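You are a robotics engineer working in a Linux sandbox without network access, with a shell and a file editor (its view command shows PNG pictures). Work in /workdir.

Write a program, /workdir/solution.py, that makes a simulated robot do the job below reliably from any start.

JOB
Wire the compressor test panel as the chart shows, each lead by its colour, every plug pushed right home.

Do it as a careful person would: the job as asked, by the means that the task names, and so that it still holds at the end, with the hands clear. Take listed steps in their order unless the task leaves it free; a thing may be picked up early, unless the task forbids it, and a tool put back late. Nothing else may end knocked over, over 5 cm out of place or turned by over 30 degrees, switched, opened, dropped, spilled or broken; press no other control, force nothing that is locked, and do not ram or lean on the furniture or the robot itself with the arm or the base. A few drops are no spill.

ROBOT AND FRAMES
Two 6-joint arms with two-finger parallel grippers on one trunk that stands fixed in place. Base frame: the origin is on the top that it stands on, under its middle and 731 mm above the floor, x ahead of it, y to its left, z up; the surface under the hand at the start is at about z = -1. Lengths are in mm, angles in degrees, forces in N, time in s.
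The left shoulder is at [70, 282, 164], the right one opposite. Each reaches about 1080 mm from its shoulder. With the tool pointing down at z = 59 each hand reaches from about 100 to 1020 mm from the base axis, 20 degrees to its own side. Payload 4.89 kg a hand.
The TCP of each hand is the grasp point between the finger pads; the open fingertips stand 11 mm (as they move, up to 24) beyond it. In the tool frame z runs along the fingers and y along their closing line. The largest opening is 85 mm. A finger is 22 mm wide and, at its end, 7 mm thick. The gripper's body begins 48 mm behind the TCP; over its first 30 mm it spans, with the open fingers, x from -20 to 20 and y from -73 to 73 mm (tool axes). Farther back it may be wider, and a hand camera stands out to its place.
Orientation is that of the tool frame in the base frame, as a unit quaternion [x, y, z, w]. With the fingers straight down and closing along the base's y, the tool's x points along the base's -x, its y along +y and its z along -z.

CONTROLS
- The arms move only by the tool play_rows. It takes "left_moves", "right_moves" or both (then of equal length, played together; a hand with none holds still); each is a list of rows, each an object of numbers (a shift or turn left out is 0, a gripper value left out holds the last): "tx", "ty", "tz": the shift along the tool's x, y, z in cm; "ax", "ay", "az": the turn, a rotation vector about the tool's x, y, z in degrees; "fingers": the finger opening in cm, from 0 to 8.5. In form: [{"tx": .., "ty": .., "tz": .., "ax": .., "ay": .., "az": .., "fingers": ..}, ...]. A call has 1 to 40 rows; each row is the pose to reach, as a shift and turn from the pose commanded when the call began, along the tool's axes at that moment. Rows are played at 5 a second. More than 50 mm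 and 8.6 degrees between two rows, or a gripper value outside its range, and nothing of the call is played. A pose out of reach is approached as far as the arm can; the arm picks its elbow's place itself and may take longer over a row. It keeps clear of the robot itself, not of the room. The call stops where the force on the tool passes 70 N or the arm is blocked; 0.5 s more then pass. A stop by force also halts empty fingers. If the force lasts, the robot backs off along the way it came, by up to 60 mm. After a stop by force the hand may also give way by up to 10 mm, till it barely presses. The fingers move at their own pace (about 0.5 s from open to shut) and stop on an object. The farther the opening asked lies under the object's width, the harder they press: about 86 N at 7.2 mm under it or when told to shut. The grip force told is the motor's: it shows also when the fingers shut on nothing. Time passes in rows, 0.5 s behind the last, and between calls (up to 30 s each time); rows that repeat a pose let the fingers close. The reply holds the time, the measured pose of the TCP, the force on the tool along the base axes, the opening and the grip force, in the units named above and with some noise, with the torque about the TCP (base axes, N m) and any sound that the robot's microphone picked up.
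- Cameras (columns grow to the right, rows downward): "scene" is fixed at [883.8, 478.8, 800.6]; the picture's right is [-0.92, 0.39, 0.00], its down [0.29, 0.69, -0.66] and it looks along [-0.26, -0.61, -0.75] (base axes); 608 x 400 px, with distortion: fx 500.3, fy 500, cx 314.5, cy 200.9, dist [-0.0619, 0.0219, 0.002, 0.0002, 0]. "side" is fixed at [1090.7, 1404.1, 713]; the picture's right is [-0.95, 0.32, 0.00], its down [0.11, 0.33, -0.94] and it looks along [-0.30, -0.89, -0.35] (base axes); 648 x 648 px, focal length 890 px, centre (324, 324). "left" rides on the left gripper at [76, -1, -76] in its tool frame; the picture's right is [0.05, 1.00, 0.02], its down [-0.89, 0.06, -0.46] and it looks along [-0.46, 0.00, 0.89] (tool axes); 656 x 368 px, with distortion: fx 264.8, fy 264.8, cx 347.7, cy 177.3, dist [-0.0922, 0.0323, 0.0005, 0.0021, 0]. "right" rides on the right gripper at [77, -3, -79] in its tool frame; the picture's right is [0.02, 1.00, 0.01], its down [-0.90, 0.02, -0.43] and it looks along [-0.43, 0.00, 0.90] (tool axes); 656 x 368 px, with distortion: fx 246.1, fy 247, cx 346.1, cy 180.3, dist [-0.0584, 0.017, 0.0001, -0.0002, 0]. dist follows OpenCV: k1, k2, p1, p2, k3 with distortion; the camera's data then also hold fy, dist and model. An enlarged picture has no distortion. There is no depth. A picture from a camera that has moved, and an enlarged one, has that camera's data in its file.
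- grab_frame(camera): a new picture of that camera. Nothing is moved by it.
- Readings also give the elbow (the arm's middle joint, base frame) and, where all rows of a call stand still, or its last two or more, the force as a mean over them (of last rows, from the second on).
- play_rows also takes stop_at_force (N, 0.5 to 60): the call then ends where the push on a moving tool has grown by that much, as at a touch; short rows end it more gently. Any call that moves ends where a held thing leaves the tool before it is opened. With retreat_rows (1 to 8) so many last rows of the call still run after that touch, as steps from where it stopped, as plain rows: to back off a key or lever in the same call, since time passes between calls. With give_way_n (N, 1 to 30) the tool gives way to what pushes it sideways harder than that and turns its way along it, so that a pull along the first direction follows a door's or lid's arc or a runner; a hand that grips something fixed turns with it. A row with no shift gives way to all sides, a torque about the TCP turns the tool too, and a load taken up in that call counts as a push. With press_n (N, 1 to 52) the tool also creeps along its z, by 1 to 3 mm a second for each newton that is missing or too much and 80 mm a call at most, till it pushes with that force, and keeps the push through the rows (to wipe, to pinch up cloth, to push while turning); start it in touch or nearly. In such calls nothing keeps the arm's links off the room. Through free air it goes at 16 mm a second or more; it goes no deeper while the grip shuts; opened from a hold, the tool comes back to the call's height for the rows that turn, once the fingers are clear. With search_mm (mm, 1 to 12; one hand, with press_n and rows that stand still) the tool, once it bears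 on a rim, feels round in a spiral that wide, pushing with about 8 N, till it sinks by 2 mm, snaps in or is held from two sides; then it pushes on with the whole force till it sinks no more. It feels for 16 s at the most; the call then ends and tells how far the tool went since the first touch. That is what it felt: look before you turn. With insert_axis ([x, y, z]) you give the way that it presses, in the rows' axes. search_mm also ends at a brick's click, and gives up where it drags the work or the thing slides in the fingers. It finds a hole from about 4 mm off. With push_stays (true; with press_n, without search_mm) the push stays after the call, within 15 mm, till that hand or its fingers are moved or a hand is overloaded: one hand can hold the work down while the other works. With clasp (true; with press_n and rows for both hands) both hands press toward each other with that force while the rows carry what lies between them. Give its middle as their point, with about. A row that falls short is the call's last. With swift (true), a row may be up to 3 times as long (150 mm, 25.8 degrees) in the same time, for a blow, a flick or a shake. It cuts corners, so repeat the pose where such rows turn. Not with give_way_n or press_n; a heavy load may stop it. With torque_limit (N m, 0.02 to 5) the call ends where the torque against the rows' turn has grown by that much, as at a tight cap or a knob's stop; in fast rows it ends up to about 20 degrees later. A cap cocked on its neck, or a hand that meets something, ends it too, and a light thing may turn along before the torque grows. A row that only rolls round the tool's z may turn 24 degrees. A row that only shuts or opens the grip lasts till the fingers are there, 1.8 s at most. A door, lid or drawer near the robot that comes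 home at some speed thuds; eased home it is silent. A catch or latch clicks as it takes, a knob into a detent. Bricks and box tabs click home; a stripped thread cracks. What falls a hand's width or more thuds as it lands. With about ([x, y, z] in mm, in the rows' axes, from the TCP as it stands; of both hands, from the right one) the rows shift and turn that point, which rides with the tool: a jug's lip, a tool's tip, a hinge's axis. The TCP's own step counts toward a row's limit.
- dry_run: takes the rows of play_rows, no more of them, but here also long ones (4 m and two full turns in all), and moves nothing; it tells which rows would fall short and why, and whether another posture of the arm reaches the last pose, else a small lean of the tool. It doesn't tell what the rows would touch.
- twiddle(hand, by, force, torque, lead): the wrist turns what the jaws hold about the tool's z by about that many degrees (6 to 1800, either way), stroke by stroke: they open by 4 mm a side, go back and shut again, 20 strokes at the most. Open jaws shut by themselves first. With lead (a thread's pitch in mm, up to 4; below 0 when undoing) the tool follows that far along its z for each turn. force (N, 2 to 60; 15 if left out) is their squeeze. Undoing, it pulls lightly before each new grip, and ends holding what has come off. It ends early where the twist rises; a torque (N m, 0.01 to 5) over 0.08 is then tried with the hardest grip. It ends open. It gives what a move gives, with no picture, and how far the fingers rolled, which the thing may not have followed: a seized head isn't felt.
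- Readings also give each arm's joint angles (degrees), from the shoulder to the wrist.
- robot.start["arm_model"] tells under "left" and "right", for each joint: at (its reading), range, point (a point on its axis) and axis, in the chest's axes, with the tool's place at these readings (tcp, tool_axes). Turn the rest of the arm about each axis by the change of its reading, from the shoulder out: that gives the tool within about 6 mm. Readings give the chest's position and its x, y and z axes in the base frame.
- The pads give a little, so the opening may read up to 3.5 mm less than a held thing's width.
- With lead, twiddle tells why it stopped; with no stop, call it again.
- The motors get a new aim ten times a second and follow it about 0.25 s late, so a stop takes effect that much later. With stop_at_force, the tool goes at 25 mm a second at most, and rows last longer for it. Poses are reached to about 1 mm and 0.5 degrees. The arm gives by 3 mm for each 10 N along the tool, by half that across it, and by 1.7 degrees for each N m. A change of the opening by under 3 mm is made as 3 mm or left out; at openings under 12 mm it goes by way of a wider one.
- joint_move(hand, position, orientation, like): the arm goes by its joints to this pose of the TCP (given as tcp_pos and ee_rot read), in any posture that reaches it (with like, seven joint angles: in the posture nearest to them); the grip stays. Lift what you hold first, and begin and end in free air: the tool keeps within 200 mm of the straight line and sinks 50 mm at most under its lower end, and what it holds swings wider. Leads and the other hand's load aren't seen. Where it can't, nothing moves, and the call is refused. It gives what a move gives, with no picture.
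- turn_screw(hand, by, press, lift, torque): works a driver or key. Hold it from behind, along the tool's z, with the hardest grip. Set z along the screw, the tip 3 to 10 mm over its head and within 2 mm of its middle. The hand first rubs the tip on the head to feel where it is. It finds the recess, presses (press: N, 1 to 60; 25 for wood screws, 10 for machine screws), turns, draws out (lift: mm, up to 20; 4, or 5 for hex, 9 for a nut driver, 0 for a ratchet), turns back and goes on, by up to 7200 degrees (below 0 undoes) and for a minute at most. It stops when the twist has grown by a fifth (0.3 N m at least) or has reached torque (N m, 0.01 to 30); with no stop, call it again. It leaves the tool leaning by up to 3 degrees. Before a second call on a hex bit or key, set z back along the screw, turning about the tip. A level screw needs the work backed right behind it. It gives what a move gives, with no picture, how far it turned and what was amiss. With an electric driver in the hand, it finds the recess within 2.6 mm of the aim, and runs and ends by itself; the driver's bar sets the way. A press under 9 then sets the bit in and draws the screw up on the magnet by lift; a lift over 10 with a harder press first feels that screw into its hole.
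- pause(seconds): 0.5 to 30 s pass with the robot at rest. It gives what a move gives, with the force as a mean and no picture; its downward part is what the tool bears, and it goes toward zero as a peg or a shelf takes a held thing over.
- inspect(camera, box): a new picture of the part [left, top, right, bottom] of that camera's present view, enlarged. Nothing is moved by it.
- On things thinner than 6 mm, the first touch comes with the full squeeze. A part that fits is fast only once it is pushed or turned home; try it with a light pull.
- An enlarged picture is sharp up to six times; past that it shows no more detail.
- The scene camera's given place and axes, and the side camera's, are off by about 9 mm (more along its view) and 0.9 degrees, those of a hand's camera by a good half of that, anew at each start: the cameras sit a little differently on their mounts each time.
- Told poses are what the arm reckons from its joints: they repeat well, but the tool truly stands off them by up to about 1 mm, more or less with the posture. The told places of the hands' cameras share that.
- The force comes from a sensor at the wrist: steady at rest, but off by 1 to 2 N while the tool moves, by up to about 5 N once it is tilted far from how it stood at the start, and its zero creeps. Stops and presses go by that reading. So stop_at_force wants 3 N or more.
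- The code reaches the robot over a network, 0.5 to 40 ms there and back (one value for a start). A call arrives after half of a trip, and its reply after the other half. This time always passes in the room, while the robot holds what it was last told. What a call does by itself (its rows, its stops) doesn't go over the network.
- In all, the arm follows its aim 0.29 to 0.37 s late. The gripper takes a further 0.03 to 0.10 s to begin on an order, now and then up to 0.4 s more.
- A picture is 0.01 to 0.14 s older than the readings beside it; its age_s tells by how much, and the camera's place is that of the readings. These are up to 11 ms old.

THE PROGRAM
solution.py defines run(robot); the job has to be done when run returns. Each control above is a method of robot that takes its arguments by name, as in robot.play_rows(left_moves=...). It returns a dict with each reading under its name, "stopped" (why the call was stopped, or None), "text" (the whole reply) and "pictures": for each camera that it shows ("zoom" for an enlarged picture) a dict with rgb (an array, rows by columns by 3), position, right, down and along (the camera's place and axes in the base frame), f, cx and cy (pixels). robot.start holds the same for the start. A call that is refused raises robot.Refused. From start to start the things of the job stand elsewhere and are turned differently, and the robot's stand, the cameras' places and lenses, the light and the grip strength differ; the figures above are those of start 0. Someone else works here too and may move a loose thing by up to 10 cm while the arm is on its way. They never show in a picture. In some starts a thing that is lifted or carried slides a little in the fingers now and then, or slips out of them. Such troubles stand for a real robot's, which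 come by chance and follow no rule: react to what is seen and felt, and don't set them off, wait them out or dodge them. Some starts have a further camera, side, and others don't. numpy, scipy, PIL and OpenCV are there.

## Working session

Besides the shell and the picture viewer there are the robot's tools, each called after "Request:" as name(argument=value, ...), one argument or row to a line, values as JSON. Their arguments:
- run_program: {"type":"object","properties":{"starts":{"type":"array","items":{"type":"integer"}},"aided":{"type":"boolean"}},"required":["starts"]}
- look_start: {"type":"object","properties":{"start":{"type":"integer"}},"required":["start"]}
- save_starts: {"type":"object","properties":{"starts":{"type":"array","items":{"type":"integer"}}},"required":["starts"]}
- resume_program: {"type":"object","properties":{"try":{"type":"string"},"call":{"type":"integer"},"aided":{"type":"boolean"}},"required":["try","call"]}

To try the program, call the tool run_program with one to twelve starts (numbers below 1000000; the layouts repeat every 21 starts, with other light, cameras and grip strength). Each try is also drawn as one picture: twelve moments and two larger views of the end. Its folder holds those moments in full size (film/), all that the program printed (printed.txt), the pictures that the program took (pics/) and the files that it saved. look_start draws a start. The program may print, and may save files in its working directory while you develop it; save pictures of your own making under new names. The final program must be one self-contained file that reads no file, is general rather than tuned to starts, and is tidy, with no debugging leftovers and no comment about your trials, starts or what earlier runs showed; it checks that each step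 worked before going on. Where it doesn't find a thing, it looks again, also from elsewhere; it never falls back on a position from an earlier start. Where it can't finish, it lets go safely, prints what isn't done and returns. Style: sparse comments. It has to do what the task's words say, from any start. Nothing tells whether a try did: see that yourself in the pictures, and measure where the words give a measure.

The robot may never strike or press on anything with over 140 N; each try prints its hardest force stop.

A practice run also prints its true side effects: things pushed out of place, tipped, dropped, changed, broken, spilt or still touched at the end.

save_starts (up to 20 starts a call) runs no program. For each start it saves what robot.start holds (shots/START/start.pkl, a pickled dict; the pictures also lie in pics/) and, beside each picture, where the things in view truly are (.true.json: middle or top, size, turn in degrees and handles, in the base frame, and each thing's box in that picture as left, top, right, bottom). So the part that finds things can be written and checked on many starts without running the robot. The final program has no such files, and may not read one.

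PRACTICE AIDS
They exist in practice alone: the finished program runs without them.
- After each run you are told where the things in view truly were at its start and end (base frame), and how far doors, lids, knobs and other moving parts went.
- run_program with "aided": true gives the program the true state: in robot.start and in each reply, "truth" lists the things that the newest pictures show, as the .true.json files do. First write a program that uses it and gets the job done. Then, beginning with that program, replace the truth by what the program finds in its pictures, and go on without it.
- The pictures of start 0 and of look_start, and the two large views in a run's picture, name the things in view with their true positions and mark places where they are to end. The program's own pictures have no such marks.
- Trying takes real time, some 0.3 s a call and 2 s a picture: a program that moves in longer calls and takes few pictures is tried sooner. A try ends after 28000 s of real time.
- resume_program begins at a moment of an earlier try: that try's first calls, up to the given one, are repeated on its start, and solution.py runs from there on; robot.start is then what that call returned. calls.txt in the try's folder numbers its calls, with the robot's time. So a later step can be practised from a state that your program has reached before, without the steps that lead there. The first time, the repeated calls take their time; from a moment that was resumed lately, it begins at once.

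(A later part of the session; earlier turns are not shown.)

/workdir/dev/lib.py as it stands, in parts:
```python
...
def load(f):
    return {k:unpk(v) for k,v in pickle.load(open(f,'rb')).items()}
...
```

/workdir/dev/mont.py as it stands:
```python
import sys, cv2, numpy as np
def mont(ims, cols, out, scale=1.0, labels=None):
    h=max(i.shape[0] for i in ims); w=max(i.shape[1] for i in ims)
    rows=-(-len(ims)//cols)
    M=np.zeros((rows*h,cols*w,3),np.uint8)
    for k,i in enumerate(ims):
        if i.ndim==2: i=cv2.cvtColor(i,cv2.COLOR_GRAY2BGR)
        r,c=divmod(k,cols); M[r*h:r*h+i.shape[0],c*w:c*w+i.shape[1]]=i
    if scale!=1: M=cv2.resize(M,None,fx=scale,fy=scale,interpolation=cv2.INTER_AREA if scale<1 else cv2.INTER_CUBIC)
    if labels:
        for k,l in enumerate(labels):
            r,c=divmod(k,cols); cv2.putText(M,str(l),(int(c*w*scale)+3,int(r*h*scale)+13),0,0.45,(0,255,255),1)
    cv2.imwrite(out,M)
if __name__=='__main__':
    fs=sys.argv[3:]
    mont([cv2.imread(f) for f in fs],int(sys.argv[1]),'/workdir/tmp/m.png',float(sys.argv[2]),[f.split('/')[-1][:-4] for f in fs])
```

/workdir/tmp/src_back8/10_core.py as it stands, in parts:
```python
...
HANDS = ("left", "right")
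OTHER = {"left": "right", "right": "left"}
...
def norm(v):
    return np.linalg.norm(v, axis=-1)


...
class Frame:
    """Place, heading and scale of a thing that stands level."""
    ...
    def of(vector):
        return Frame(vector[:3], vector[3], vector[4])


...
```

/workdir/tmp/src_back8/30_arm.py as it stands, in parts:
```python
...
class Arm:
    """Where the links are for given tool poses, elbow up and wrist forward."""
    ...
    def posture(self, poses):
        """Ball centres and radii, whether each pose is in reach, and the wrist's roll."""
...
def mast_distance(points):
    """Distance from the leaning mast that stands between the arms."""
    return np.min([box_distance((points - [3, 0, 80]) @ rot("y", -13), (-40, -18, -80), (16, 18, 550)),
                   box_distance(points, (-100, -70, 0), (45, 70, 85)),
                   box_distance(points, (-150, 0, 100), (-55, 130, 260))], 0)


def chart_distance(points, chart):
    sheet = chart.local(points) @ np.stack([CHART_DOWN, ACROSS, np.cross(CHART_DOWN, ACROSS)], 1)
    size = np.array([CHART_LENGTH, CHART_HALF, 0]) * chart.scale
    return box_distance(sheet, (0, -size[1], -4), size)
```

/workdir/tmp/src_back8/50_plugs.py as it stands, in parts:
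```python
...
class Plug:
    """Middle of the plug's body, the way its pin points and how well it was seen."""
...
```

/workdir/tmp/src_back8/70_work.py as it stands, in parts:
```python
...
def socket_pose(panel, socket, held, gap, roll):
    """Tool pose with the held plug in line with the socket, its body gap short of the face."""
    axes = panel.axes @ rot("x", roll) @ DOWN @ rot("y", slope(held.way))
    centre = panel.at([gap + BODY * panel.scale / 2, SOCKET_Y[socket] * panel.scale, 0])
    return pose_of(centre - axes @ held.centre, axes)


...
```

```bash
cd /workdir && cat src/80_job.py
```

```text
# ------------------------------------------------------------------ the job

Grasp = namedtuple("Grasp", "cost move plug thing pose opening")
LOOKOUTS = (OVERHEAD, ((150, 200, 300), (110, 170, -35), -30), ((170, 90, 200), (60, 60, -35), -150))
GIVE, HARDEST_PUSH = 0.3, 56.0
ROCKING = (0, -2.5, 0, 2.5, 0, -1, 0)
HOME_GAP = 2.0
MOST_MOVES, MOST_SETBACKS, MOST_REPUSHES = 60, 12, 6


class Job:
    def __init__(self, rig, wiring):
        self.rig, self.wiring, self.scale = rig, wiring, rig.panel.scale
        self.planner, self.pushes = Planner(rig, wiring), {}
        self.gaps, self.home = {}, set()
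        self.loose, self.views, self.lanes = [], [], [0]
        self.mirages, self.bad_grasps, self.bad_backs = [], [], []
        self.misses, self.repushes = Counter(), Counter()
        self.tangle = None

    def open_sockets(self, colour):
        return [k for k in self.planner.sockets[colour] if k not in self.gaps]

    def across(self, points):
        return self.rig.panel.local(points)[..., 1]

    def work(self):
        setbacks = 0
        for _ in range(MOST_MOVES):
            self.tangle = None
            try:
                self.survey()
                half_in = [k for k in self.gaps.keys() - self.home if self.repushes[k] < MOST_REPUSHES]
                if half_in:
                    self.push_again(half_in[0])
                elif self.loose:
                    self.fetch(self.next_moves())
                else:
                    return
                setbacks = 0
            except Failed as problem:
                log('FAILED', problem)  #D
                setbacks += 1
                if setbacks > MOST_SETBACKS:
                    raise
                print("Trying again:", problem)
                let_go(self.rig)

    # looking

    def survey(self):
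        """Look from above, and from elsewhere while plugs are missing."""
        rig, self.views, confirmed = self.rig, [], set()
        extent = {hand: max(SIDE[hand] * y for y in self.lanes) for hand in HANDS}
        for post in LOOKOUTS:
            usual = post is OVERHEAD
            take_posts(rig, post, {hand: np.clip(extent[hand] - 290, 0, 150) * usual for hand in HANDS})
            if any(holds(rig, hand) for hand in HANDS):
                raise Failed("a lead is still in the fingers")
            strips = [(hand, ys) for hand in HANDS for ys in ((-70, 270), (-270, 70), (190, 520))
                      if ys[0] < 0 or not usual or extent[hand] > 230]
            regions = [rig.panel.at([(x, SIDE[hand] * y, -35) for x in (-45, 190 if usual else 280) for y in ys])
                       for hand, ys in strips]
            pictures = [rig.shoot(hand, region) for (hand, _), region in zip(strips, regions)]
            if usual:
                self.follow_panel(pictures)
            self.views += [View(p, region.mean(0), self.scale) for p, region in zip(pictures, regions)]
            dump('survey', views=pictures, home=set(self.home), mids=[r.mean(0) for r in regions])  #D
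            confirmed |= {socket for socket in range(len(TERMINALS))
                          if socket not in confirmed and self.check_socket(socket, post is LOOKOUTS[-1])}
            if self.count_plugs() and confirmed >= self.gaps.keys():
                break
        self.lanes = [0] + [self.across(plug.centre) for plug in self.loose]

    def follow_panel(self, pictures):
        rig = self.rig
        panel, agreeing = fit_frame(pictures, PANEL_LABELS, rig.panel, SLIDE_DOUBT, (12, 4))
        if agreeing < 10:
            wide = [rig.shoot(hand) for hand in HANDS]
            guess = locate_panel(wide, rig.panel, [self.scale], 51, 170) or rig.panel
            panel, agreeing = fit_frame(pictures + wide, PANEL_LABELS, guess, SLIDE_DOUBT, (12, 4))
        if agreeing < 20 or norm(panel.vector() - rig.panel.vector()) > 0.7: log('panel', agreeing, panel.vector() - rig.panel.vector())  #D
        if agreeing < 5:
            raise Failed("the panel was lost from sight")
        rig.panel = panel
        if norm((panel.vector() - self.planner.panel.vector()) * [1, 1, 1, 3, 0]) > 8:
            self.planner, self.pushes = Planner(rig, self.wiring), {}

    def check_socket(self, socket, last_look):
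        """Note how far a plug stands out of the socket; True if one sits there as it was left."""
        plug, gap = seated_plug(self.views, self.rig.panel, socket)
        if socket in self.home and (plug.score < 0.45 or gap > 0.5 or plug.colour != self.wiring[socket]) or socket not in self.home and plug.score > 0.25: log('  seat', TERMINALS[socket], plug.colour, plug.score, gap)  #D
        # Cables may hide a plug that is home, but it cannot leave without a pop.
        least = 0.1 if socket in self.home and not any("pop" in sound for sound in self.rig.sounds) else 0.25
        if plug.score > least if socket in self.gaps else plug.score > 0.45 and plug.colour == self.wiring[socket]:
            self.gaps[socket] = gap
            if gap < HOME_GAP or socket not in self.home:
                return True
        elif last_look:
            self.gaps.pop(socket, None)
        if last_look:
            self.home.discard(socket)
        return False

    def count_plugs(self):
        """Keep the best seen loose plugs of each colour; True if each open lead shows one clearly."""
        found = find_plugs(self.views, self.rig, self.seats())
        for plug in found:
            plug.score -= sum(doubt for p, doubt in self.mirages if p.colour == plug.colour and overlap(p, plug))
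        found = sorted((plug for plug in found if plug.score > 0.27), key=lambda plug: -plug.score)
        self.loose, clear = [], True
        for colour in filter(self.open_sockets, COLOURS):
            ends = [plug for plug in found if plug.colour == colour][:len(self.open_sockets(colour))]
            self.loose += ends[:1] + [plug for plug in ends[1:]
                                      if plug.score > min(0.35 + norm(plug.centre - ends[0].centre) / 700, 0.62)]
            clear &= bool(ends) and ends[0].score > 0.55
        log('loose', *['%s%s%.2f(%d,%d,%d,%d)' % ('' if p in self.loose else '~', p.colour[:3], p.score, *self.rig.panel.local(p.centre), wrap(np.degrees(np.arctan2(-p.way[1], -p.way[0])) - self.rig.panel.yaw)) for p in found if p in self.loose or p.score > 0.5])  #D
        return clear

    def seats(self):
        return [seat(self.rig.panel, socket) for socket in self.gaps]

    def clutter(self, plug, close_views=None):
        others = [other for other in self.loose if other is not plug] + self.seats()
        heights = np.arange(2, 42, 3) if close_views else [2]
        return Clutter(close_views or self.views, heights, others, self.scale)

    # choosing

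    def loops(self):
        return [colour for colour in set(self.wiring) if not self.open_sockets(colour)]

    def next_moves(self):
        """The moves worth making with the lead whose turn it is."""
        leads = {}
        for plug in self.loose:
            leads[plug.colour] = np.append(leads.get(plug.colour, []), self.across(plug.centre))
        fresh = {colour: ys for colour, ys in leads.items() if len(self.open_sockets(colour)) == 2}
        begun = min(leads.keys() - fresh.keys(), key=self.misses.__getitem__, default=None)
        if begun and (self.misses[begun] < 5 or not fresh):
            return self.planner.finishings(begun, *self.open_sockets(begun), self.loops(), leads)
        return self.planner.openings(set(self.wiring) - fresh.keys(), fresh, self.misses)

    def push_cost(self, move, pitch):
        key = (move.hand, move.socket, pitch)
        if key not in self.pushes:
            self.pushes[key] = plan_push(self.rig, move.hand, move.socket, in_hand(self.scale, pitch))[0]
        return max(self.pushes[key] - self.planner.push[move.hand][move.socket], 0)

    def before_seat(self, thing):
        """Near 1 where the cable of a seated plug is likely to pass."""
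        return sum(nearness(self.across(thing.centre), [self.planner.ys[socket]], 22) for socket in self.gaps)

    def choose_grasp(self, moves, plugs):
        """The best move with its grasp; plugs are (plug, pieces of its cable, clutter)."""
        options = []
        for move, (plug, cable, clutter) in itertools.product(moves, plugs):
            ways = [(0, plug, pitch) for pitch in PITCHES]
            if move.socket is None:
                ways += [(0, plug, pitch) for pitch in ROUGH_PITCHES]
                ways += [(120 + 400 * (self.before_seat(piece) + 1 - piece.score), piece, pitch)
                         for piece in cable for pitch in (0, -20)]
            options += [(move.cost + extra + 0.06 * pitch ** 2 - 2 * min(pitch, 0) + 500 * max(0.75 - plug.score, 0),
                         move, plug, thing, pitch, clutter) for extra, thing, pitch in ways]
        best, known = Grasp(NEVER, *[None] * 5), {}
        for cost, move, plug, thing, pitch, clutter in sorted(options, key=lambda option: option[0]):
            if cost + 15 > best.cost:
                break
            if (key := (move.hand, thing, pitch)) not in known:
                known[key] = plan_grasp(self.rig, move.hand, thing, GIRTH if thing is plug else CORD + 3, pitch,
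                                        clutter, self.bad_grasps, best.cost - cost)
            if known[key] and (cost := cost + known[key][0]) < best.cost:
                cost += 0 if move.socket is None or pitch == 0 else self.push_cost(move, pitch)
                if cost < best.cost:
                    best = Grasp(cost, move, plug, thing, *known[key][1:])
                    note = (pitch, 'plug' if thing is plug else 'cable', known[key][0])  #D
        if best.move is None:
            raise Failed(f"the {moves[0].colour} lead is out of reach")
        log('  grasp', int(best.cost), *best.move[1:], self.rig.panel.local(best.thing.centre).astype(int), *note, best.pose[3:].astype(int), best.opening)  #D
        return best

    def free_spot(self, hand, held, x, move):
        """Tool pose that lays what is held down in the open, about x from the panel in the move's lane."""
        rig, y, poses, costs = self.rig, move.place, [], []
        mates = {} if move.landing is None else {held.colour: [move.landing]}
        blocked = self.planner.blocked(None, self.loops(), mates)
        clutter = Clutter(self.views, [2], [p for p in self.loose if p.colour != held.colour], self.scale)
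        for dx, dy, yaw, tilt in itertools.product((0, 25, -20, 55), range(-90, 91, 15), (0, -25, 25),
                                                   {0, abs(round(slope(held.way)))}):
            pose = grasp_pose(laid(rig, x + dx, y + dy, yaw), in_hand(self.scale, 0) if tilt else held)
            poses.append(raised(pose, tilt / 6))
            costs.append(3 * abs(dy) + abs(dx) + abs(yaw) + 6 * tilt + clutter.cost(pose, 20) / 2
                         + np.interp(y + dy, LANES, blocked, NEVER, NEVER))
        index, _ = rig.choose(hand, poses, np.array(costs), least=3)
        if index is None:
            raise Failed("no place to lay a plug down")
        return poses[index]

    # handling

    def fetch(self, moves):
        rig, colour = self.rig, moves[0].colour
        self.misses[colour] += 1
        ends = [plug for plug in self.loose if plug.colour == colour]
        first = self.choose_grasp(moves, [(plug, guess_cable(rig, plug), self.clutter(plug)) for plug in ends])
        hand = first.move.hand
        views = self.look_closer(hand, first.plug, first.pose)
        plug = close_plug(views, rig, first.plug, self.seats())
        if plug.score < np.interp(self.misses[colour], (1, 4), (0.45, 0.3)):
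            self.mirages.append((first.plug, min(0.5 - plug.score, 0.22)))
            raise Failed(f"a {colour} plug is not where it was seen")
        cable = trace_cable(views, plug, self.scale)[1:]
        for piece in cable:
            piece.centre = np.maximum(lowered(rig, piece.centre), piece.centre - 14 * UP)
        grasp = self.choose_grasp([move for move in moves if move.hand == hand],
                                  [(plug, cable, self.clutter(first.plug, views))])
        move = grasp.move
        self.bad_grasps.append(grasp.pose)
        held = self.grip(hand, grasp)
        self.lanes += [move.place, move.landing or 0]
        if grasp.thing is not plug or self.entangled([plug, *ends]):
            self.tangle = rig.aim[hand]
        if move.landing is not None:
            mate = next((end for end in ends if end is not first.plug), plug)
            shorter = norm(grasp.thing.centre - plug.centre) + 0.7 * slope(held.way)
            self.hoist(hand, mate, move.landing, shorter)
        if move.socket is not None and self.wire(hand, held, move.socket):
            self.misses, self.bad_grasps = Counter(), []
        else:
            self.lay_down(hand, self.free_spot(hand, held, 80 + norm(grasp.thing.centre - plug.centre), move))
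            self.misses[colour] -= 0.7

    def entangled(self, plugs):
        ys = self.across(np.concatenate([plug.at(np.array([0, -60])) for plug in plugs]))
        spans = [self.planner.span(colour) for colour in self.loops()] + [[self.planner.ys[k]] for k in self.gaps]
        return any(nearness(ys, span, 15).any() for span in spans)

    def travel(self, hand, ways, fingers, **options):
        """Move the hands; a lead that was taken from a tangle is pulled gently, and brought back if it holds fast."""
        rig, tangle = self.rig, self.tangle
        if tangle is None:
            return rig.travel(ways, fingers, **options)
        if rig.travel(ways, fingers, stop_at_force=min(5 + sum(self.misses.values()), 10), **options):
            log('  caught', rig.force(hand), rig.aim[hand] - tangle)  #D
            self.check_hold(hand)
            rig.travel({hand: [raised(tangle, np.clip(rig.aim[hand][2] - tangle[2] - 10, 1, 25))]}, carrying=hand)
            raise Failed("a lead is caught")
        return None

    def approach(self, hand, way, then=(), fingers=None, standby=None, **options):
        """Take one hand along a way while the other gives it room, also for the poses that follow."""
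        rig, other = self.rig, OTHER[hand]
        wait = waiting_pose(rig, other, rig.aim[other] if standby is None else standby,
                            [*way[::-1 - len(way) // 6], *then])
        self.travel(hand, {hand: way, other: [wait]}, None if fingers is None else {hand: fingers}, **options)

    def look_closer(self, hand, plug, grasp):
        rig = self.rig
        aside, above = hover_poses(rig, hand, plug, grasp)
        region = plug.at(-15) + 58 * np.array([OUT, -OUT, ACROSS, -ACROSS]) @ rot("z", grasp[3]).T
        standby = np.array([260, -SIDE[hand] * 330, rig.panel.origin[2] + 225, 0, 0, 0])
        self.approach(hand, [aside], [above, grasp], 0, standby, rest=2)
        pictures = [rig.shoot(hand, region)]
        rig.travel({hand: [above]})
        pictures.append(rig.shoot(hand, region))
        dump('hover', views=pictures, plug=plug)  #D
< truncated lines 269-304 >
...= up + np.r_[rig.panel.axes @ OUT * max(60 - rig.panel.local(up[:3])[0], 0), 0, 0, 0]
        options = out + np.outer((0, 0.15, 0.3, 0.6), rig.unwound(hand, goal) - out)
        return [here + (up - here) * 0.4, options[np.argmax(rig.room(hand, options) > 3)]]

    def hoist(self, hand, mate, lane, shorter):
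        """Lift the held lead clear of the others and land its free plug in the lane."""
        rig = self.rig
        x, y, _ = rig.panel.local(mate.centre)
        for nearer in np.linspace(y, lane, 6):
            points = [(np.clip(x - 20, 40, 110), nearer, z) for z in (290, TRANSIT)] + list(TOUCHDOWN + lane * ACROSS)
            poses, costs = carrying_poses(rig, hand, points - shorter * UP)
            if np.isfinite(costs).all():
                break
        else:
            raise Failed(f"the {mate.colour} lead cannot be lifted clear")
        poses = rig.unwound(hand, poses)
        lift = self.lift_toward(hand, poses[0])
        log('  hoist', int(y), int(nearer), int(shorter), self.tangle is not None, poses[:, 4:].round().astype(int).tolist())  #D
        way = np.r_[lift, stepped(lift[-1], poses[:1], 35), stepped(poses[0], poses[1:2], 14)]
        self.approach(hand, way, carrying=hand, rest=0, steady=True)
        self.check_hold(hand)
        self.tangle = None
        for way in (stepped(poses[1], poses[2:3], 35), stepped(poses[2], poses[3:], 20)):
            self.approach(hand, way, poses[2:], carrying=hand, rest=0, steady=True)
            self.check_hold(hand)

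    def lay_down(self, hand, pose):
        rig = self.rig
        self.approach(hand, self.lift_toward(hand, raised(pose, 60)) + [raised(pose, 60), raised(pose, 14)],
                      [pose], carrying=hand, rest=0)
        self.check_hold(hand)
        rig.move(hand, pose, stride=3.5, stop_at_force=5)
        log('  laid', rig.panel.local(pose[:3]), rig.measured(hand)[2] - pose[2], rig.opening(hand))  #D
        self.lanes.append(self.across(pose[:3]))
        let_go(rig)

    def push_plan(self, hand, socket, held):
        return plan_push(self.rig, hand, socket, held, self.gaps.keys() & {socket - 1, socket + 1}, self.bad_backs)

    def back_panel(self, hand, way, back, fingers=None):
        """Take the hand along its way, while the other one comes down behind the panel and touches it."""
        rig, other = self.rig, OTHER[hand]
        over, *down = way_behind(rig.panel, back)
        wait = waiting_pose(rig, other, raised(over, 55), way)
        rig.cramped = False
        stopped = self.travel(hand, {hand: way, other: [wait] * (len(way) - 1) + [over]},
                              {other: 0, **(fingers or {})}, rest=0, carrying=hand)
        if not (stopped or rig.cramped):
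            landing = stepped(down[0], down[1:] + [outward(rig.panel, back, -2), back], 7)
            stopped = rig.travel({other: [down[0], *landing]}, carrying=hand) or rig.cramped
            log('  back', (rig.measured(other) - back)[:3] @ rig.panel.axes, rig.force(other) @ rig.panel.axes, back[3:].astype(int))  #D
            if not stopped and norm((rig.measured(other) - back)[:3]) < 5 and rig.force(other)[2] < 9:
                return True
            rig.move(other, down[0], over, stride=15)
        self.avoid(back)
        return False

    def avoid(self, back):
        """Give up a pose behind the panel, and see whether the chart was nudged on the way there."""
        rig = self.rig
        self.bad_backs.append(back)
        picture = rig.shoot("scene", chart_corners(rig.chart))
        chart, agreeing = fit_frame([picture], CHART_LABELS, rig.chart, SLIDE_DOUBT, (22, 8))
        log('  chart', agreeing, chart.vector() - rig.chart.vector())  #D
        if agreeing >= 6 and norm(chart_corners(chart) - chart_corners(rig.chart)).max() > 5:
            rig.chart = chart

    def wire(self, hand, held, socket):
        """Carry the plug to its socket and push it in; False if it is still in the fingers."""
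        rig, other, rises = self.rig, OTHER[hand], itertools.cycle((0, -1.5, 1.5))
        for attempt in range(4):
            _, roll, back = self.push_plan(hand, socket, held)
            if back is None or rig.opening(hand) < 0.8 * GIRTH * self.scale:
                break
            ready = ready_pose(rig.panel, socket, held, roll)
            backed = self.back_panel(hand, ([] if attempt else self.lift_toward(hand, ready)) + [ready], back)
            self.check_hold(hand)
            if not backed:
                continue
            seen, panel = self.look_at_held(hand, held), self.panel_near(hand, socket)
            held = seen if seen.score > 0.52 else held
            pose = socket_pose(rig.panel, socket, held, 0, roll)
            has_room = min(finger_room(rig.panel, socket, held, roll) - 0.3, rig.room(hand, pose)[0],
                           rig.apart(hand, pose, back)[0]) > 0
            if not (firmly(held, self.scale) and has_room): log('  cannot', finger_room(rig.panel, socket, held, roll), held.centre, rig.room(hand, pose)[0], rig.apart(hand, pose, back)[0])  #D
            if panel and held is seen and has_room and firmly(held, self.scale):
                if self.insert(hand, panel, socket, held, roll, next(rises)):
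                    self.gaps[socket] = 0
                    self.release(hand, back)
                    return True
            if rig.cramped:
                self.avoid(back)
            rig.travel({hand: [ready], other: way_behind(rig.panel, back)[::-1]}, rest=0)
            if not firmly(held, self.scale):
                break
        self.planner.push[hand][socket] += 100
        return False

    def look_at_held(self, hand, held):
        here = self.rig.measured(hand)
        centre = here[:3] + tool_axes(here) @ held.centre
        picture = self.rig.shoot(hand, centre + np.array([(34, 15, 0), (-34, -15, 0)]) @ tool_axes(here).T)
        seen = held_plug(View(picture, centre, self.scale), here, held)
        dump('held', views=[picture], held=held, hand=hand)  #D
        log('  held', seen.score, seen.centre - held.centre, slope(seen.way) - slope(held.way), here[3:].astype(int))  #D
        return seen

    def panel_near(self, hand, socket):
        """The panel as the hand's camera sees it from close by, or None."""
        rig = self.rig
        picture = rig.shoot(hand, panel_corners(rig.panel, SOCKET_Y[socket] - 60, SOCKET_Y[socket] + 60))
        panel, agreeing = fit_frame([picture], PANEL_LABELS, rig.panel, [8, 8, 0.05, 1.5, 0.0003], (9,))
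        if agreeing < 3 or norm(panel.vector() - rig.panel.vector()) > 1.2: log('  local', agreeing, panel.vector() - rig.panel.vector())  #D
        return panel if agreeing >= 2 else None

    def insert(self, hand, panel, socket, held, roll, rise):
        """True if the plug has snapped home, or at least sticks in the socket."""
        rig, other = self.rig, OTHER[hand]
        back, idle = rig.aim[other], rig.force(hand)
        far, near, home = (raised(socket_pose(panel, socket, held, gap, roll), rise)
                           for gap in (17, PIN * self.scale + 4, 0))
        rig.move(hand, far, near, stride=20)
        self.check_hold(hand)
        if norm(rig.force(hand) - idle) < 5:
            rig.settle(hand)
        self.push(hand, socket, held, home, 2.5, idle)
        if socket in self.home:
            return True
        rig.slide({hand: [outward(panel, rig.measured(hand), 4)], other: [back]}, 4)
        log('  pull', (rig.force(hand) - idle) @ panel.axes)  #D
        if (rig.force(hand) - idle) @ panel.axes @ OUT < -6:
            return True
        rig.move(hand, near, far, stride=6)
        return False

    def push(self, hand, socket, held, home, first, idle):
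        """Squeeze plug and panel between the hands till the plug snaps home.

        A plug that is askew or pressed sideways jams, so the hand rocks it and gives way to the sides.
        """
        rig, other, heard = self.rig, OTHER[hand], len(self.rig.sounds)
        axes, back, rest = rig.panel.axes, rig.aim[other], rig.measured(other)
        pin = held.at((BODY / 2 + PIN) * self.scale)
        offset, brace, rocking = OUT * first, 1, [0]

        def shift(which, start, point):
            return (shifted(rig.measured(which), point) - shifted(start, point))[:3] @ axes @ OUT

        for _ in range(14):
            pose = home + np.r_[axes @ offset, 0, 0, 0]
            stopped = rig.slide({hand: [rocked(pose, pin, angle) for angle in rocking],
                                 other: [outward(rig.panel, back, brace)] * len(rocking)}, 2.5)
            gap = shift(hand, home, held.centre) - shift(other, rest, UP * (FINGERTIP - 5))
            force, backing = (rig.force(hand) - idle) @ axes, -rig.force(other) @ axes @ OUT
            load = max(norm(rig.force(either)) for either in HANDS)
            log('  push', _, offset, gap, (shifted(rig.measured(hand), held.centre) - shifted(home, held.centre))[:3] @ axes, force, rig.force(other) @ axes, rig.state[hand + '_gripper_force'])  #D
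            if any("snap" in sound for sound in rig.sounds[heard:]):
                self.home.add(socket)
                return
            jammed = force[0] > np.interp(gap, (3.5, 4, 8), (70, 36, 18))
            if stopped or rig.cramped or jammed or load > HARDEST_PUSH or gap < -6:
                return
            step = np.clip(0.12 * (HARDEST_PUSH + 4 - load), 0.8, 4)
            offset = offset - step * (OUT + 0.2 * UP) + np.clip(GIVE * force, -2, 2) * [0, 1, 1]
            brace += 0.8 * step + np.clip(0.2 * (force[0] - backing - 3), -1.5, 1.5)
            rocking = ROCKING if force[0] > 22 else [0]

    def release(self, hand, back):
        """Ease the squeeze, open the fingers and lift both hands."""
        rig, other = self.rig, OTHER[hand]
        over, *down = way_behind(rig.panel, outward(rig.panel, back, 2))
        for _ in range(3):
            here, there = rig.measured(hand), rig.measured(other)
            if not rig.play({hand: [(rig.aim[hand] + here) / 2] + [here] * 4,
                             other: [(rig.aim[other] + there) / 2, there, rig.unwound(other, down[-1])]},
                            {hand: np.array([0, 0, 0, 1, 1]) * (GIRTH * self.scale + 5)}):
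                break
        if holds(rig, hand):
            rig.move(hand, rig.measured(hand), fingers=GIRTH * self.scale + 9, rest=3)
        if holds(rig, hand):
            raise Failed("the fingers did not let go of a plug")
        away = shifted(here, [-3, 0, -35])
        ends = np.array([shifted(here, [-x, 0, -z]) for z in (80, 55) for x in (8, 30, 55)] + [away])
        room = np.minimum(rig.room(hand, ends), rig.apart(hand, ends, over))
        rig.travel({hand: [away, ends[np.argmax(np.minimum(room, 8))]], other: [down[0], over]}, rest=0)

    def push_again(self, socket):
        """Push home a plug that is only partly in; every other time by its shoulder, where it cannot slide."""
        rig, gap, by_shoulder = self.rig, self.gaps[socket], self.repushes[socket] % 2
        log('AGAIN', TERMINALS[socket], gap)  #D
        self.repushes[socket] += 1
        grips = [in_hand(self.scale, pitch) for pitch in (0, 16)]
        if by_shoulder:
            grips = [Plug(None, grips[0].at(BODY * self.scale - 6), grips[0].way)]
        plans = [(*self.push_plan(hand, socket, held), hand, held) for hand in HANDS for held in grips]
        _, roll, back, hand, held = min(plans, key=lambda plan: plan[0])
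        if back is None:
            raise Failed(f"terminal {TERMINALS[socket]} is out of reach")
        pose = socket_pose(rig.panel, socket, held, gap, roll)
        way = [shifted(pose, -80 * UP), shifted(pose, -30 * UP)]
        if not self.back_panel(hand, way, back, {hand: GIRTH * self.scale + 6}):
            raise Failed("the panel could not be backed")
        rig.settle(hand)
        idle = rig.force(hand)
        if not rig.move(hand, pose, stride=5, stop_at_force=8):
            rig.move(hand, pose, fingers=0, rest=1)
            log('  shut', rig.opening(hand) / self.scale, rig.force(hand))  #D
            if rig.opening(hand) > 0.5 * CORD * self.scale:
                self.push(hand, socket, held, socket_pose(rig.panel, socket, held, 0, roll), gap - 4, idle)
                if self.repushes[socket] > 1 and gap < 0.5 and norm(rig.force(hand)) > 0.8 * HARDEST_PUSH:
                    self.home.add(socket)
        self.release(hand, back)


def holds(rig, hand):
    return rig.opening(hand) > 0.7 and rig.state[hand + "_gripper_force"] > 10


def let_go(rig):
    """Set down what a hand holds, and lift the hands off the work."""
    for hand in HANDS:
        if holds(rig, hand):
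            here = rig.measured(hand)
            if here[2] > rig.panel.origin[2] + 5:
                lowest = lowered(rig, here[:3])[2] + FINGERTIP - DEPTH
                rig.move(hand, raised(here, lowest - here[2]), stride=5, stop_at_force=6)
                here = rig.measured(hand)
            # A plug that its cable pulls aside wedges between fingers that are only just open.
            widths = rig.opening(hand) + np.array([34, 24, 14, 6])
            free = [panel_distance(here[:3] + finger_outline(width) @ tool_axes(here).T, rig.panel).min() > 2
                    for width in widths]
            rig.play({hand: [raised(here, height) for height in (0, 0, 1, 3, 5, 8, 12, 18, 26)]},
                     {hand: np.minimum(padded(widths[::-1], 9), widths[np.argmax(free) if any(free) else -1])})
    rig.play({hand: stepped(pose, [raised(pose, max(rig.panel.origin[2] + 70 - pose[2], 25))])
              for hand, pose in rig.aim.items()})


def withdraw(rig):
    """Leave both hands high over the work, as far from the chart as they can be."""
    chosen = {}
    for hand in ("right", "left"):
        poses = np.array([(x, SIDE[hand] * y, rig.panel.origin[2] + z, 0, 0, 0) for x, y, z in
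                          itertools.product(range(250, 551, 50), range(0, 401, 50), (220, 280, 340))])
        costs = 0.05 * norm(poses - rig.aim[hand]) - np.minimum(rig.room(hand, poses), 90)
        index, _ = rig.choose(hand, poses, costs, chosen.values(), -10, 40)
        chosen[hand] = rig.aim[hand] if index is None else poses[index]
    rig.travel({hand: [pose] for hand, pose in chosen.items()}, dict.fromkeys(HANDS, 60), rest=2)
    log('withdrawn', [rig.room(hand, rig.aim[hand]) for hand in HANDS])  #D


def run(robot):
    rig, job = Rig(robot), None
    try:
        job = Job(rig, get_bearings(rig))
        job.work()
    except (Failed, robot.Refused) as problem:
        print("Stopped:", problem)
    try:
        if job:
            let_go(rig)
            withdraw(rig)
    except (Failed, robot.Refused) as problem:
        print("The hands could not be drawn back:", problem)
    undone = [name for socket, name in enumerate(TERMINALS) if not job or socket not in job.home]
    print("Not wired: " + ", ".join(undone) if undone else "All plugs are home.")
```

```bash
cd /workdir && cat src/70_work.py src/05_debug.txt dev/lib.py; ./lg.sh runs/043_start141 220 | awk '$1>=225 && $1<=268' | head -40
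```

```text
# ------------------------------------------------------ poses for the work

PITCHES = (0, 8, -6, 16, -12, 24, -20, 32)
ROUGH_PITCHES = (-30, -40, 42)
DEPTH = 5.0
STANDOFF = 5.0
TRANSIT = 400.0
TOUCHDOWN = np.array([(30, 0, TRANSIT), (30, 0, 330), (130, 0, 270), (130, 0, 160)])


def in_hand(scale, pitch):
    """Where a plug sits in the tool's frame when the hand is pitched toward its cable."""
    sin, cos = np.sin(np.radians(pitch)), np.cos(np.radians(pitch))
    way = np.array([cos, 0, sin])
    tip = (DEPTH - 11 * abs(sin)) / cos
    nose = 11 * cos + tip * sin + max(8 - pitch / 4, 4.5) if pitch >= 0 else 19 - pitch / 2.7
    ahead = nose - BODY * scale / 2 if pitch in PITCHES else 8 * np.sign(-pitch)
    return Plug(None, UP * (FINGERTIP - tip) + way * ahead, way)


def firmly(held, scale):
    """Whether enough of the plug's body lies between the pads for a push."""
    x, _, z = held.at(np.linspace(-0.5, 0.5, 21) * BODY * scale).T
    return np.mean((np.abs(x) < 11) & (z < FINGERTIP)) > 0.25


def raised(pose, height):
    return pose + [0, 0, height, 0, 0, 0]


def outward(panel, poses, by):
    return poses + np.r_[panel.axes @ OUT * by, 0, 0, 0]


def shifted(pose, along_tool):
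    return pose + np.r_[tool_axes(pose) @ along_tool, 0, 0, 0]


def rocked(pose, pivot, angle):
    """The pose turned about the closing line through a point of the tool."""
    axes = tool_axes(pose) @ rot("y", angle)
    return pose_of(shifted(pose, pivot)[:3] - axes @ pivot, axes)


def slope(way):
    return np.degrees(np.arcsin(way[2]))


def laid(rig, x, y, yaw=0):
    return Plug(None, lying_at(rig, x, y), rig.panel.axes @ rot("z", yaw) @ -OUT)


def seat(panel, socket):
    return Plug(None, panel.drawn([BODY / 2, SOCKET_Y[socket], 0]), -panel.axes @ OUT, 0.6)


def grasp_pose(plug, held, twist=0.0, roll=0.0, aside=0.0):
    """Tool poses that have the plug where held says, but for a twist, a roll and a shift aside."""
    heading = np.degrees(np.arctan2(-plug.way[1], -plug.way[0]))
    twist, roll, aside = (values[..., None] for values in np.broadcast_arrays(twist, roll, aside))
    axes = turn((heading + twist) * UP) @ turn(roll * OUT) @ DOWN @ rot("y", slope(plug.way) + slope(held.way))
    return pose_of(plug.centre - np.einsum("...ij,...j", axes, held.centre - ACROSS * aside), axes)


def socket_pose(panel, socket, held, gap, roll):
    """Tool pose with the held plug in line with the socket, its body gap short of the face."""
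    axes = panel.axes @ rot("x", roll) @ DOWN @ rot("y", slope(held.way))
    centre = panel.at([gap + BODY * panel.scale / 2, SOCKET_Y[socket] * panel.scale, 0])
    return pose_of(centre - axes @ held.centre, axes)


def ready_pose(panel, socket, held, roll):
    return shifted(socket_pose(panel, socket, held, 20, roll), -34 * UP)


def backing_poses(panel, socket):
    """Poses with the shut fingers against the panel's back behind the socket, and their costs."""
    roll, pitch, yaw, aside = np.array(list(itertools.product(
        range(-60, 61, 10), range(-32, 17, 8), range(-120, 121, 30), range(-24, 25, 8)))).T
    axes = turn(np.c_[roll, pitch, 0 * yaw]) @ turn(np.outer(yaw, UP)) @ DOWN
    outline = finger_outline(0)
    fingers, links = (outline[part] @ axes.transpose(0, 2, 1) for part in (outline[:, 2] > -12, outline[:, 2] < -12))
    places = np.outer(3 - FINGERTIP * axes[:, 2, 2], UP)
    foremost = np.where((fingers + places[:, None])[..., 2] < PANEL_TOP * panel.scale + 2, fingers[..., 0], -np.inf)
    touching = foremost > foremost.max(1, keepdims=True) - 1
    places[:, 1] = (SOCKET_Y[socket] + aside) * panel.scale - np.average(fingers[..., 1], 1, touching)
    block = np.abs(BLOCK_Y - SOCKET_Y[socket]).argmin()
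    places[:, 0] = -BLOCK_DEPTH[block] * panel.scale - foremost.max(1)
    fits = ((np.abs(SOCKET_Y[socket] + aside - BLOCK_Y[block]) < BLOCK_HALF[block] - 6)
            & (panel_distance(panel.at(places[:, None] + links), panel).min(1) > 1.5))
    costs = (0.1 * aside ** 2 + 2e-4 * aside ** 4 + 0.03 * (roll ** 2 + pitch ** 2) + 2 * np.maximum(pitch, 0)
             + 40 * axes[:, 0, 1] ** 2)
    return pose_of(panel.at(places), panel.axes @ axes)[fits], costs[fits]


def way_behind(panel, back):
    """Waypoints from over the panel down to just behind it."""
    return [outward(panel, raised(back, z), x) for x, z in ((8, 55), (-STANDOFF, 35), (-STANDOFF, 15), (-STANDOFF, 0))]


def fingers_at(pose, opening):
    return pose[:3] + finger_outline(opening) @ tool_axes(pose).T


def finger_room(panel, socket, held, roll):
    """How far the fingers are from the panel once the plug is home."""
    return panel_distance(fingers_at(socket_pose(panel, socket, held, 0, roll), GIRTH * panel.scale), panel).min()


def plan_push(rig, hand, socket, held, neighbours=(), failed=()):
    """Cost, the pushing hand's roll and the other hand's pose behind the panel for a socket."""
    panel, best = rig.panel, (np.inf, None, None)
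    poses, costs = backing_poses(panel, socket)
    for pose in failed:
        costs += 300 * np.maximum(1 - norm((poses - pose) * [0.5, 0.5, 0.5, 0.5, 1, 1]) / 25, 0)
    for roll in -SIDE[hand] * np.array([10, 0, 20, 30, 40, -10]):
        push = [socket_pose(panel, socket, held, gap, roll) for gap in (-2, 18)]
        push.append(ready_pose(panel, socket, held, roll))
        fingers = panel.local(fingers_at(push[0], GIRTH * panel.scale + 4))[:, 1:] / panel.scale
        squeeze = sum(max(7 - norm(fingers - [SOCKET_Y[k], 0]).min(), 0) for k in neighbours)
        own = (0.06 * roll ** 2 + 12 * squeeze ** 2 + crowding(rig.room(hand, push).min(), 4)
               + crowding(10 * finger_room(panel, socket, held, roll), 5))
        if own < best[0]:
            index, cost = rig.choose(OTHER[hand], outward(panel, poses, -STANDOFF), costs,
                                     outward(panel, push, -STANDOFF), 3, 4, best[0] - own, rise=35)
            if index is not None:
                best = (own + cost, roll, poses[index])
    return best


class Clutter:
    """What lies in the way of fingers that come down: known plugs, and edges in the views."""

    def __init__(self, views, heights, plugs, scale):
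        self.views, self.heights = views, np.array(heights)
        along, radii = np.array([(17, 2), (14, 2), (8, 5.3), (4, 5), (0, 5), (-4, 5), (-8, 5.3),
                                 (-14, 3), (-18, 2), (-22, 1.5), (-26, 1.5)]).T * scale
        self.balls = np.reshape([plug.at(along) for plug in plugs], (-1, 3))
        self.radii = np.tile(radii, len(plugs))

    def cost(self, pose, opening):
        soles = finger_soles(opening)
        points = pose[:3] + soles @ tool_axes(pose).T
        near = norm(self.balls - pose[:3]) < 80
        offsets = points[:, None] - self.balls[near]
        offsets[..., 2] = np.maximum(offsets[..., 2], 0)
        sunk = np.max(self.radii[near] + 2 - norm(offsets), initial=0)
        caught = np.all(np.abs((self.balls[near] - pose[:3]) @ tool_axes(pose)) < (12, opening / 2, 30), 1).any()
        columns = points[soles[:, 2] > 10, None] + self.heights[:, None] * UP
        return 14 * sunk ** 2 + 300 * caught + 3 * occupied(self.views, columns).max(1).sum()


def plan_grasp(rig, hand, thing, girth, pitch, clutter, failed, bound):
    """Cost, pose and opening of the freest grasp with this pitch, or None if it costs over bound."""
    turns = np.array(list(itertools.product(range(-40, 41, 10), (0, -8, 8))))
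    gaps = np.array(list(itertools.product((4, 2.6, 1.5), repeat=2)))
    options, best = [], None
    for back in (0, 4, -3):
        held = in_hand(rig.panel.scale, pitch)
        held.centre = held.at(back)
        poses = grasp_pose(thing, held, turns[:, :1], turns[:, 1:], (gaps[:, 1] - gaps[:, 0]) / 2)
        room = np.minimum(rig.room(hand, poses[:, 0]), rig.room(hand, raised(poses[:, 0], 45)))
        costs = 8 * abs(back) + np.abs(turns) @ [1.2, 9] + 0.03 * turns[:, 0] ** 2 + crowding(room, 3)
        costs = costs[:, None] + np.sum(40 / gaps ** 2, 1)
        for pose in failed:
            costs += 250 * np.maximum(1 - norm((poses - pose) * [1, 1, 1, 0.3, 0.3, 0.3]) / 25, 0)
        openings = girth * rig.panel.scale + 22 * np.tan(np.radians(np.abs(turns[:, :1]))) + gaps.sum(1)
        options += zip(costs.ravel(), poses.reshape(-1, 6), openings.ravel())
    for cost, pose, opening in sorted(options, key=lambda option: option[0])[:150]:
        if cost >= bound:
            break
        soles = pose[:3] + finger_soles(opening) @ tool_axes(pose).T
        lift = max(np.max(rig.ground(soles, 2.5) - soles[:, 2]) + 0.5, 0)
        pose = raised(pose, lift)
        cost += 2 * crowding(8 * panel_distance(fingers_at(pose, opening), rig.panel).min(), 8)
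        cost += 15 * lift ** 2 if lift < 3 else np.inf
        if cost < bound and (cost := cost + clutter.cost(pose, opening)) < bound:
            best, bound = (cost, pose, opening), cost - 5
    return best


def hover_poses(rig, hand, plug, grasp):
    """Two poses to look at the plug from: a little aside, and nearly straight above it."""
    options = np.array(list(itertools.product((-55, -25), (0, 55, -55), (-105, -140), *[range(-36, 37, 12)] * 2)))
    poses = np.c_[0 * options[:, :3], np.full(len(options), grasp[3]), options[:, 3:]]
    poses[:, :3] = plug.centre + np.einsum("nij,nj->ni", tool_axes(poses), options[:, :3])
    eyes = poses[:, :3] + tool_axes(poses) @ rig.mount[hand][0]
    costs = (options[:, :3] @ [1, 0, -1] + 0.1 * norm(options[:, 3:]) ** 2
             + np.maximum(40 - rig.panel.local(eyes)[:, 0], 0))
    above, _ = rig.choose(hand, poses, costs + 2 * np.abs(options[:, 1]), least=3)
    if above is None:
        raise Failed(f"no place to look at a {plug.colour} plug from")
    baseline = 200 * norm(np.cross(unit(eyes - plug.centre), unit(eyes[above] - plug.centre)))
    aside, _ = rig.choose(hand, poses, costs + 3 * np.abs(baseline - 55), least=3)
    return poses[aside], poses[above]


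def carrying_poses(rig, hand, points):
    """Poses that dangle a lead over points (x, y, height), leaning as the reach needs, and their costs."""
    leans = np.array(list(itertools.product(range(-45, 46, 15), (0, -15, -30))))
    axes = rig.panel.axes @ turn(leans[:, 1:] * ACROSS) @ turn(leans[:, :1] * OUT) @ DOWN
    offsets = pose_of((DEPTH - FINGERTIP) * axes[:, :, 2] + 0.7 * leans[:, 1:] * UP, axes)
    poses = np.concatenate([offsets + np.r_[lying_at(rig, x, y) + UP * z, 0, 0, 0] for x, y, z in points])
    room = np.minimum(rig.room(hand, poses), rig.room(hand, raised(poses, 20)))
    costs = crowding(room, 6).reshape(len(points), -1) + leans ** 2 @ [0.02, 0.08]
    return poses.reshape(*costs.shape, 6)[range(len(points)), costs.argmin(1)], costs.min(1)


def waiting_pose(rig, hand, goal, others):
    """A pose near goal that is clear of all the other hand's poses."""
    side, level = SIDE[hand], rig.panel.origin[2]
    poses = np.array([(x, side * y, level + z, *goal[3:] * [1, share, share]) for x, y, z, share in
                      itertools.product(range(200, 561, 60), range(-120, 601, 45), (145, 225, 325), (0, 1))])
    over_work = np.abs(rig.panel.local(poses[:, :3])[:, 1]) < 400
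    poses = np.r_[[goal], poses[over_work | (poses[:, 2] > level + 300)]]
    index, _ = rig.choose(hand, poses, 0.3 * norm(poses - goal), others, 4, 15)
    if index is None:
        raise Failed(f"no place to wait for the {hand} hand")
    return poses[index]


def elbow_room(rig, hand, poses):
    """Clearance of each pose from the other arm, once that is out of the way."""
    other = OTHER[hand]
    waits = np.array([(x, SIDE[other] * y, rig.panel.origin[2] + 325, 0, 0, 0)
                      for x in (260, 500) for y in (150, 375, 600)])
    return np.max([rig.apart(hand, poses, wait) for wait in waits[np.argsort(-rig.room(other, waits))[:4]]], 0) - 15
import pickle, time
_T0 = time.time(); _RIG = [None]; _N = [0]
np.set_printoptions(suppress=True, precision=2, linewidth=200)
def log(*a):
    with open('log.txt', 'a') as f:
        print(_RIG[0] and _RIG[0].state['time'], round(time.time() - _T0), *[round(float(x), 2) if isinstance(x, (float, np.floating)) else x for x in a], file=f)
def _pk(p):
    if isinstance(p, Picture):
        return dict({k: v for k, v in vars(p).items() if k in ('camera', 'fix', 'told_eye', 'told_axes', 'focal', 'centre', 'dist', 'size', 'truth', 'tool')}, PIC=1, rgb=cv2.imencode('.png', p.rgb.astype(np.uint8), [cv2.IMWRITE_PNG_COMPRESSION, 1])[1], usable=cv2.imencode('.png', p.usable)[1])
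    if isinstance(p, (list, tuple)): return [_pk(x) for x in p]
    if isinstance(p, Plug): return dict(vars(p))
    return p
def dump(name, **k):
    _N[0] += 1; r = _RIG[0]
    k = {a: _pk(b) for a, b in k.items()}
    k.setdefault('panel', r.panel.vector()); k.setdefault('chart', r.chart.vector()); k['aim'] = dict(r.aim); k['time'] = r.state['time']; k['measured'] = {h: r.measured(h) for h in HANDS}
    pickle.dump(k, open('d%03d_%s.pkl' % (_N[0], name), 'wb'))
import glob,pickle,json,sys,time,os
sys.path.insert(0,'/workdir/dev')
from mont import mont
for _f in sorted(glob.glob('/workdir/src/[1-9]*.py')): exec(compile(open(_f).read(),_f,'exec'))
np.set_printoptions(suppress=True,linewidth=200,precision=2)
_RIG=[None]; VERBOSE=[False]
def log(*a):
    if VERBOSE[0]: print(*a)
def dump(*a,**k): pass
def unpk(d):
    if isinstance(d,list): return [unpk(x) for x in d]
    if not (isinstance(d,dict) and 'PIC' in d): return d
    p=Picture.__new__(Picture); p.__dict__.update(d); p.rgb=cv2.imdecode(d['rgb'],1).astype(np.float32); p.usable=cv2.imdecode(d['usable'],0); return p
def load(f):
    return {k:unpk(v) for k,v in pickle.load(open(f,'rb')).items()}
def load_png(f,cam='side'):
    d=json.load(open(f[:-4]+'.json')); d['rgb']=cv2.imread(f)[...,::-1]; return Picture(d,cam,np.zeros(6))
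def bgr(p): return np.clip(getattr(p,'rgb',p),0,255).astype(np.uint8)[...,::-1].copy()
def shim(P):
    r=Rig.__new__(Rig); r.panel=P; r.board=Frame(P.at([75,0,-34*P.scale]),P.yaw); return r
228.2 loose yel0.89(29,149,-35,-39) blu0.89(81,298,-47,22) blu0.85(81,349,-47,-29) yel0.83(49,187,-35,3) whi0.82(87,412,-47,60) whi0.77(80,461,-45,-5) bla0.72(72,57,-36,-21) bla0.71(79,135,-35,-55) ~bla0.51(107,-66,-12,-
228.2 grasp 973 black left 0 50.0 50.0 [ 72 57 -36] 0 plug 12.77 [-30 0 1] 20.67
240.1 close [('black', 0.73, 3), ('black', 0.72, 3), ('black', 0.72, 3), ('black', 0.73, 3), ('black', 0.33, 9)]
240.1 grasp 961 black left 0 50.0 50.0 [ 71 58 -33] 0 plug 5.83 [-29 0 1] 20.67
246.3 shut 9.77 [-0.1 -0.1 0. ]
246.3 hoist 135 135 0 False [[0, 0], [0, 0], [0, 0], [0, 0], [0, 0], [0, 0]]
266.7 back [-1.33 -0.45 -0.11] [-3.51 0.5 1.5 ] [-38 -32 -11]
266.7 held 0.8 [0.06 0. 0.04] 3.0 [-8 0 0]
266.7 local 3 [-1.26 2.37 0. -0.05 0. ]
```

```bash
cd /workdir && cat > dev/t_lean.py <<'EOF'
from lib import *
run=sys.argv[1]; t0=float(sys.argv[2])
start=pickle.load(open(sorted(glob.glob('/workdir/shots/*/start.pkl'))[0],'rb'))
for f in sorted(glob.glob('/workdir/runs/%s/d*_held.pkl'%run)):
    d=pickle.load(open(f,'rb'))
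    if abs(d['time']-t0)<1: break
print(f,d['time'],d['aim'],d['measured'],d['panel'],d['chart'])
panel=Frame.of(d['panel']); chart=Frame.of(d['chart'])
held=Plug(None,d['held']['centre'],d['held']['way']); hand=d['hand']
arms={h:Arm(h,start) for h in HANDS}
sock=int(sys.argv[3])
for name,pose in [('ready',d['aim'][hand])]+[(g,socket_pose(panel,sock,held,g,0)) for g in (17,11,5,0)]:
    b,r,_,_=arms[hand].posture(pose[None]); b=b[0]
    b2,r2,_,_=arms[OTHER[hand]].posture(d['aim'][OTHER[hand]][None]); b2=b2[0]
    c=chart_distance(b,chart)-r; m=mast_distance(b)-r
    a=(norm(b[:,None]-b2)-r[:,None]-r2)
    print(name,pose,'chart',c.min().round(1),c.argmin(),b[c.argmin()],'mast',m.min().round(1),m.argmin(),b[m.argmin()],'apart',a.min().round(1),np.unravel_index(a.argmin(),a.shape), 'upper apart',a[:22].min().round(1))
EOF
cd dev && python t_lean.py 043_start141 266.7 0; grep -n -E "^ *[0-9]+ " ../runs/043_start141/calls.txt | head -3; awk '{print}' ../runs/043_start141/calls.txt | grep -E "26[6-9]\.|27[0-4]\." | cut -c1-300
```

```text
/workdir/runs/043_start141/d014_held.pkl 266.7 {'left': array([ 450.5 , -373.4 ,  100.9 ,   -8.26,    0.33,   -0.14]), 'right': array([ 346.48, -325.35,   71.01,  -38.36,  -32.01,  -11.47])} {'left': array([ 450.6 , -373.4 ,  100.5 ,   -8.26,    0.22,   -0.13]), 'right': array([ 345.1 , -325.6 ,   70.9 ,  -38.31,  -31.94,  -11.18])} [ 439.28 -181.14   48.12   -8.36    1.27] [159.96 -90.71 260.14 -13.16   1.  ]
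ready [ 450.5  -373.4   100.9    -8.26    0.33   -0.14] chart 6.7 60 [180.96  90.55 272.77] mast 75.4 10 [ 49.46 193.75 250.33] apart 24.9 (np.int64(64), np.int64(66)) upper apart 146.9
17 [ 448.32 -374.57   67.37   -8.36   -0.01   -0.04] chart 6.0 60 [180.71  90.03 271.44] mast 75.1 10 [ 49.32 193.49 249.63] apart 20.3 (np.int64(64), np.int64(66)) upper apart 146.1
11 [ 442.38 -373.69   67.37   -8.36   -0.01   -0.04] chart 11.4 60 [178.1   90.8  276.59] mast 74.1 10 [ 47.43 194.63 252.35] apart 19.1 (np.int64(64), np.int64(66)) upper apart 151.1
5 [ 436.45 -372.82   67.37   -8.36   -0.01   -0.04] chart 16.7 60 [175.5   91.57 281.43] mast 73.2 10 [ 45.57 195.77 254.91] apart 17.6 (np.int64(38), np.int64(70)) upper apart 156.0
0 [ 431.5  -372.09   67.37   -8.36   -0.01   -0.04] chart 21.0 60 [173.34  92.22 285.27] mast 72.4 10 [ 44.03 196.7  256.93] apart 14.2 (np.int64(38), np.int64(70)) upper apart 160.0
1:1 0.1 s inspect
2:2 0.1 s inspect
3:3 4.1 s play_rows
131 266.7 s play_rows
132 266.7 s inspect
133 266.8 s inspect
134 268.1 s play_rows
135 269.8 s play_rows
136 270.9 s play_rows
137 271.9 s play_rows
138 271.9 s inspect
139 273.5 s play_rows
```

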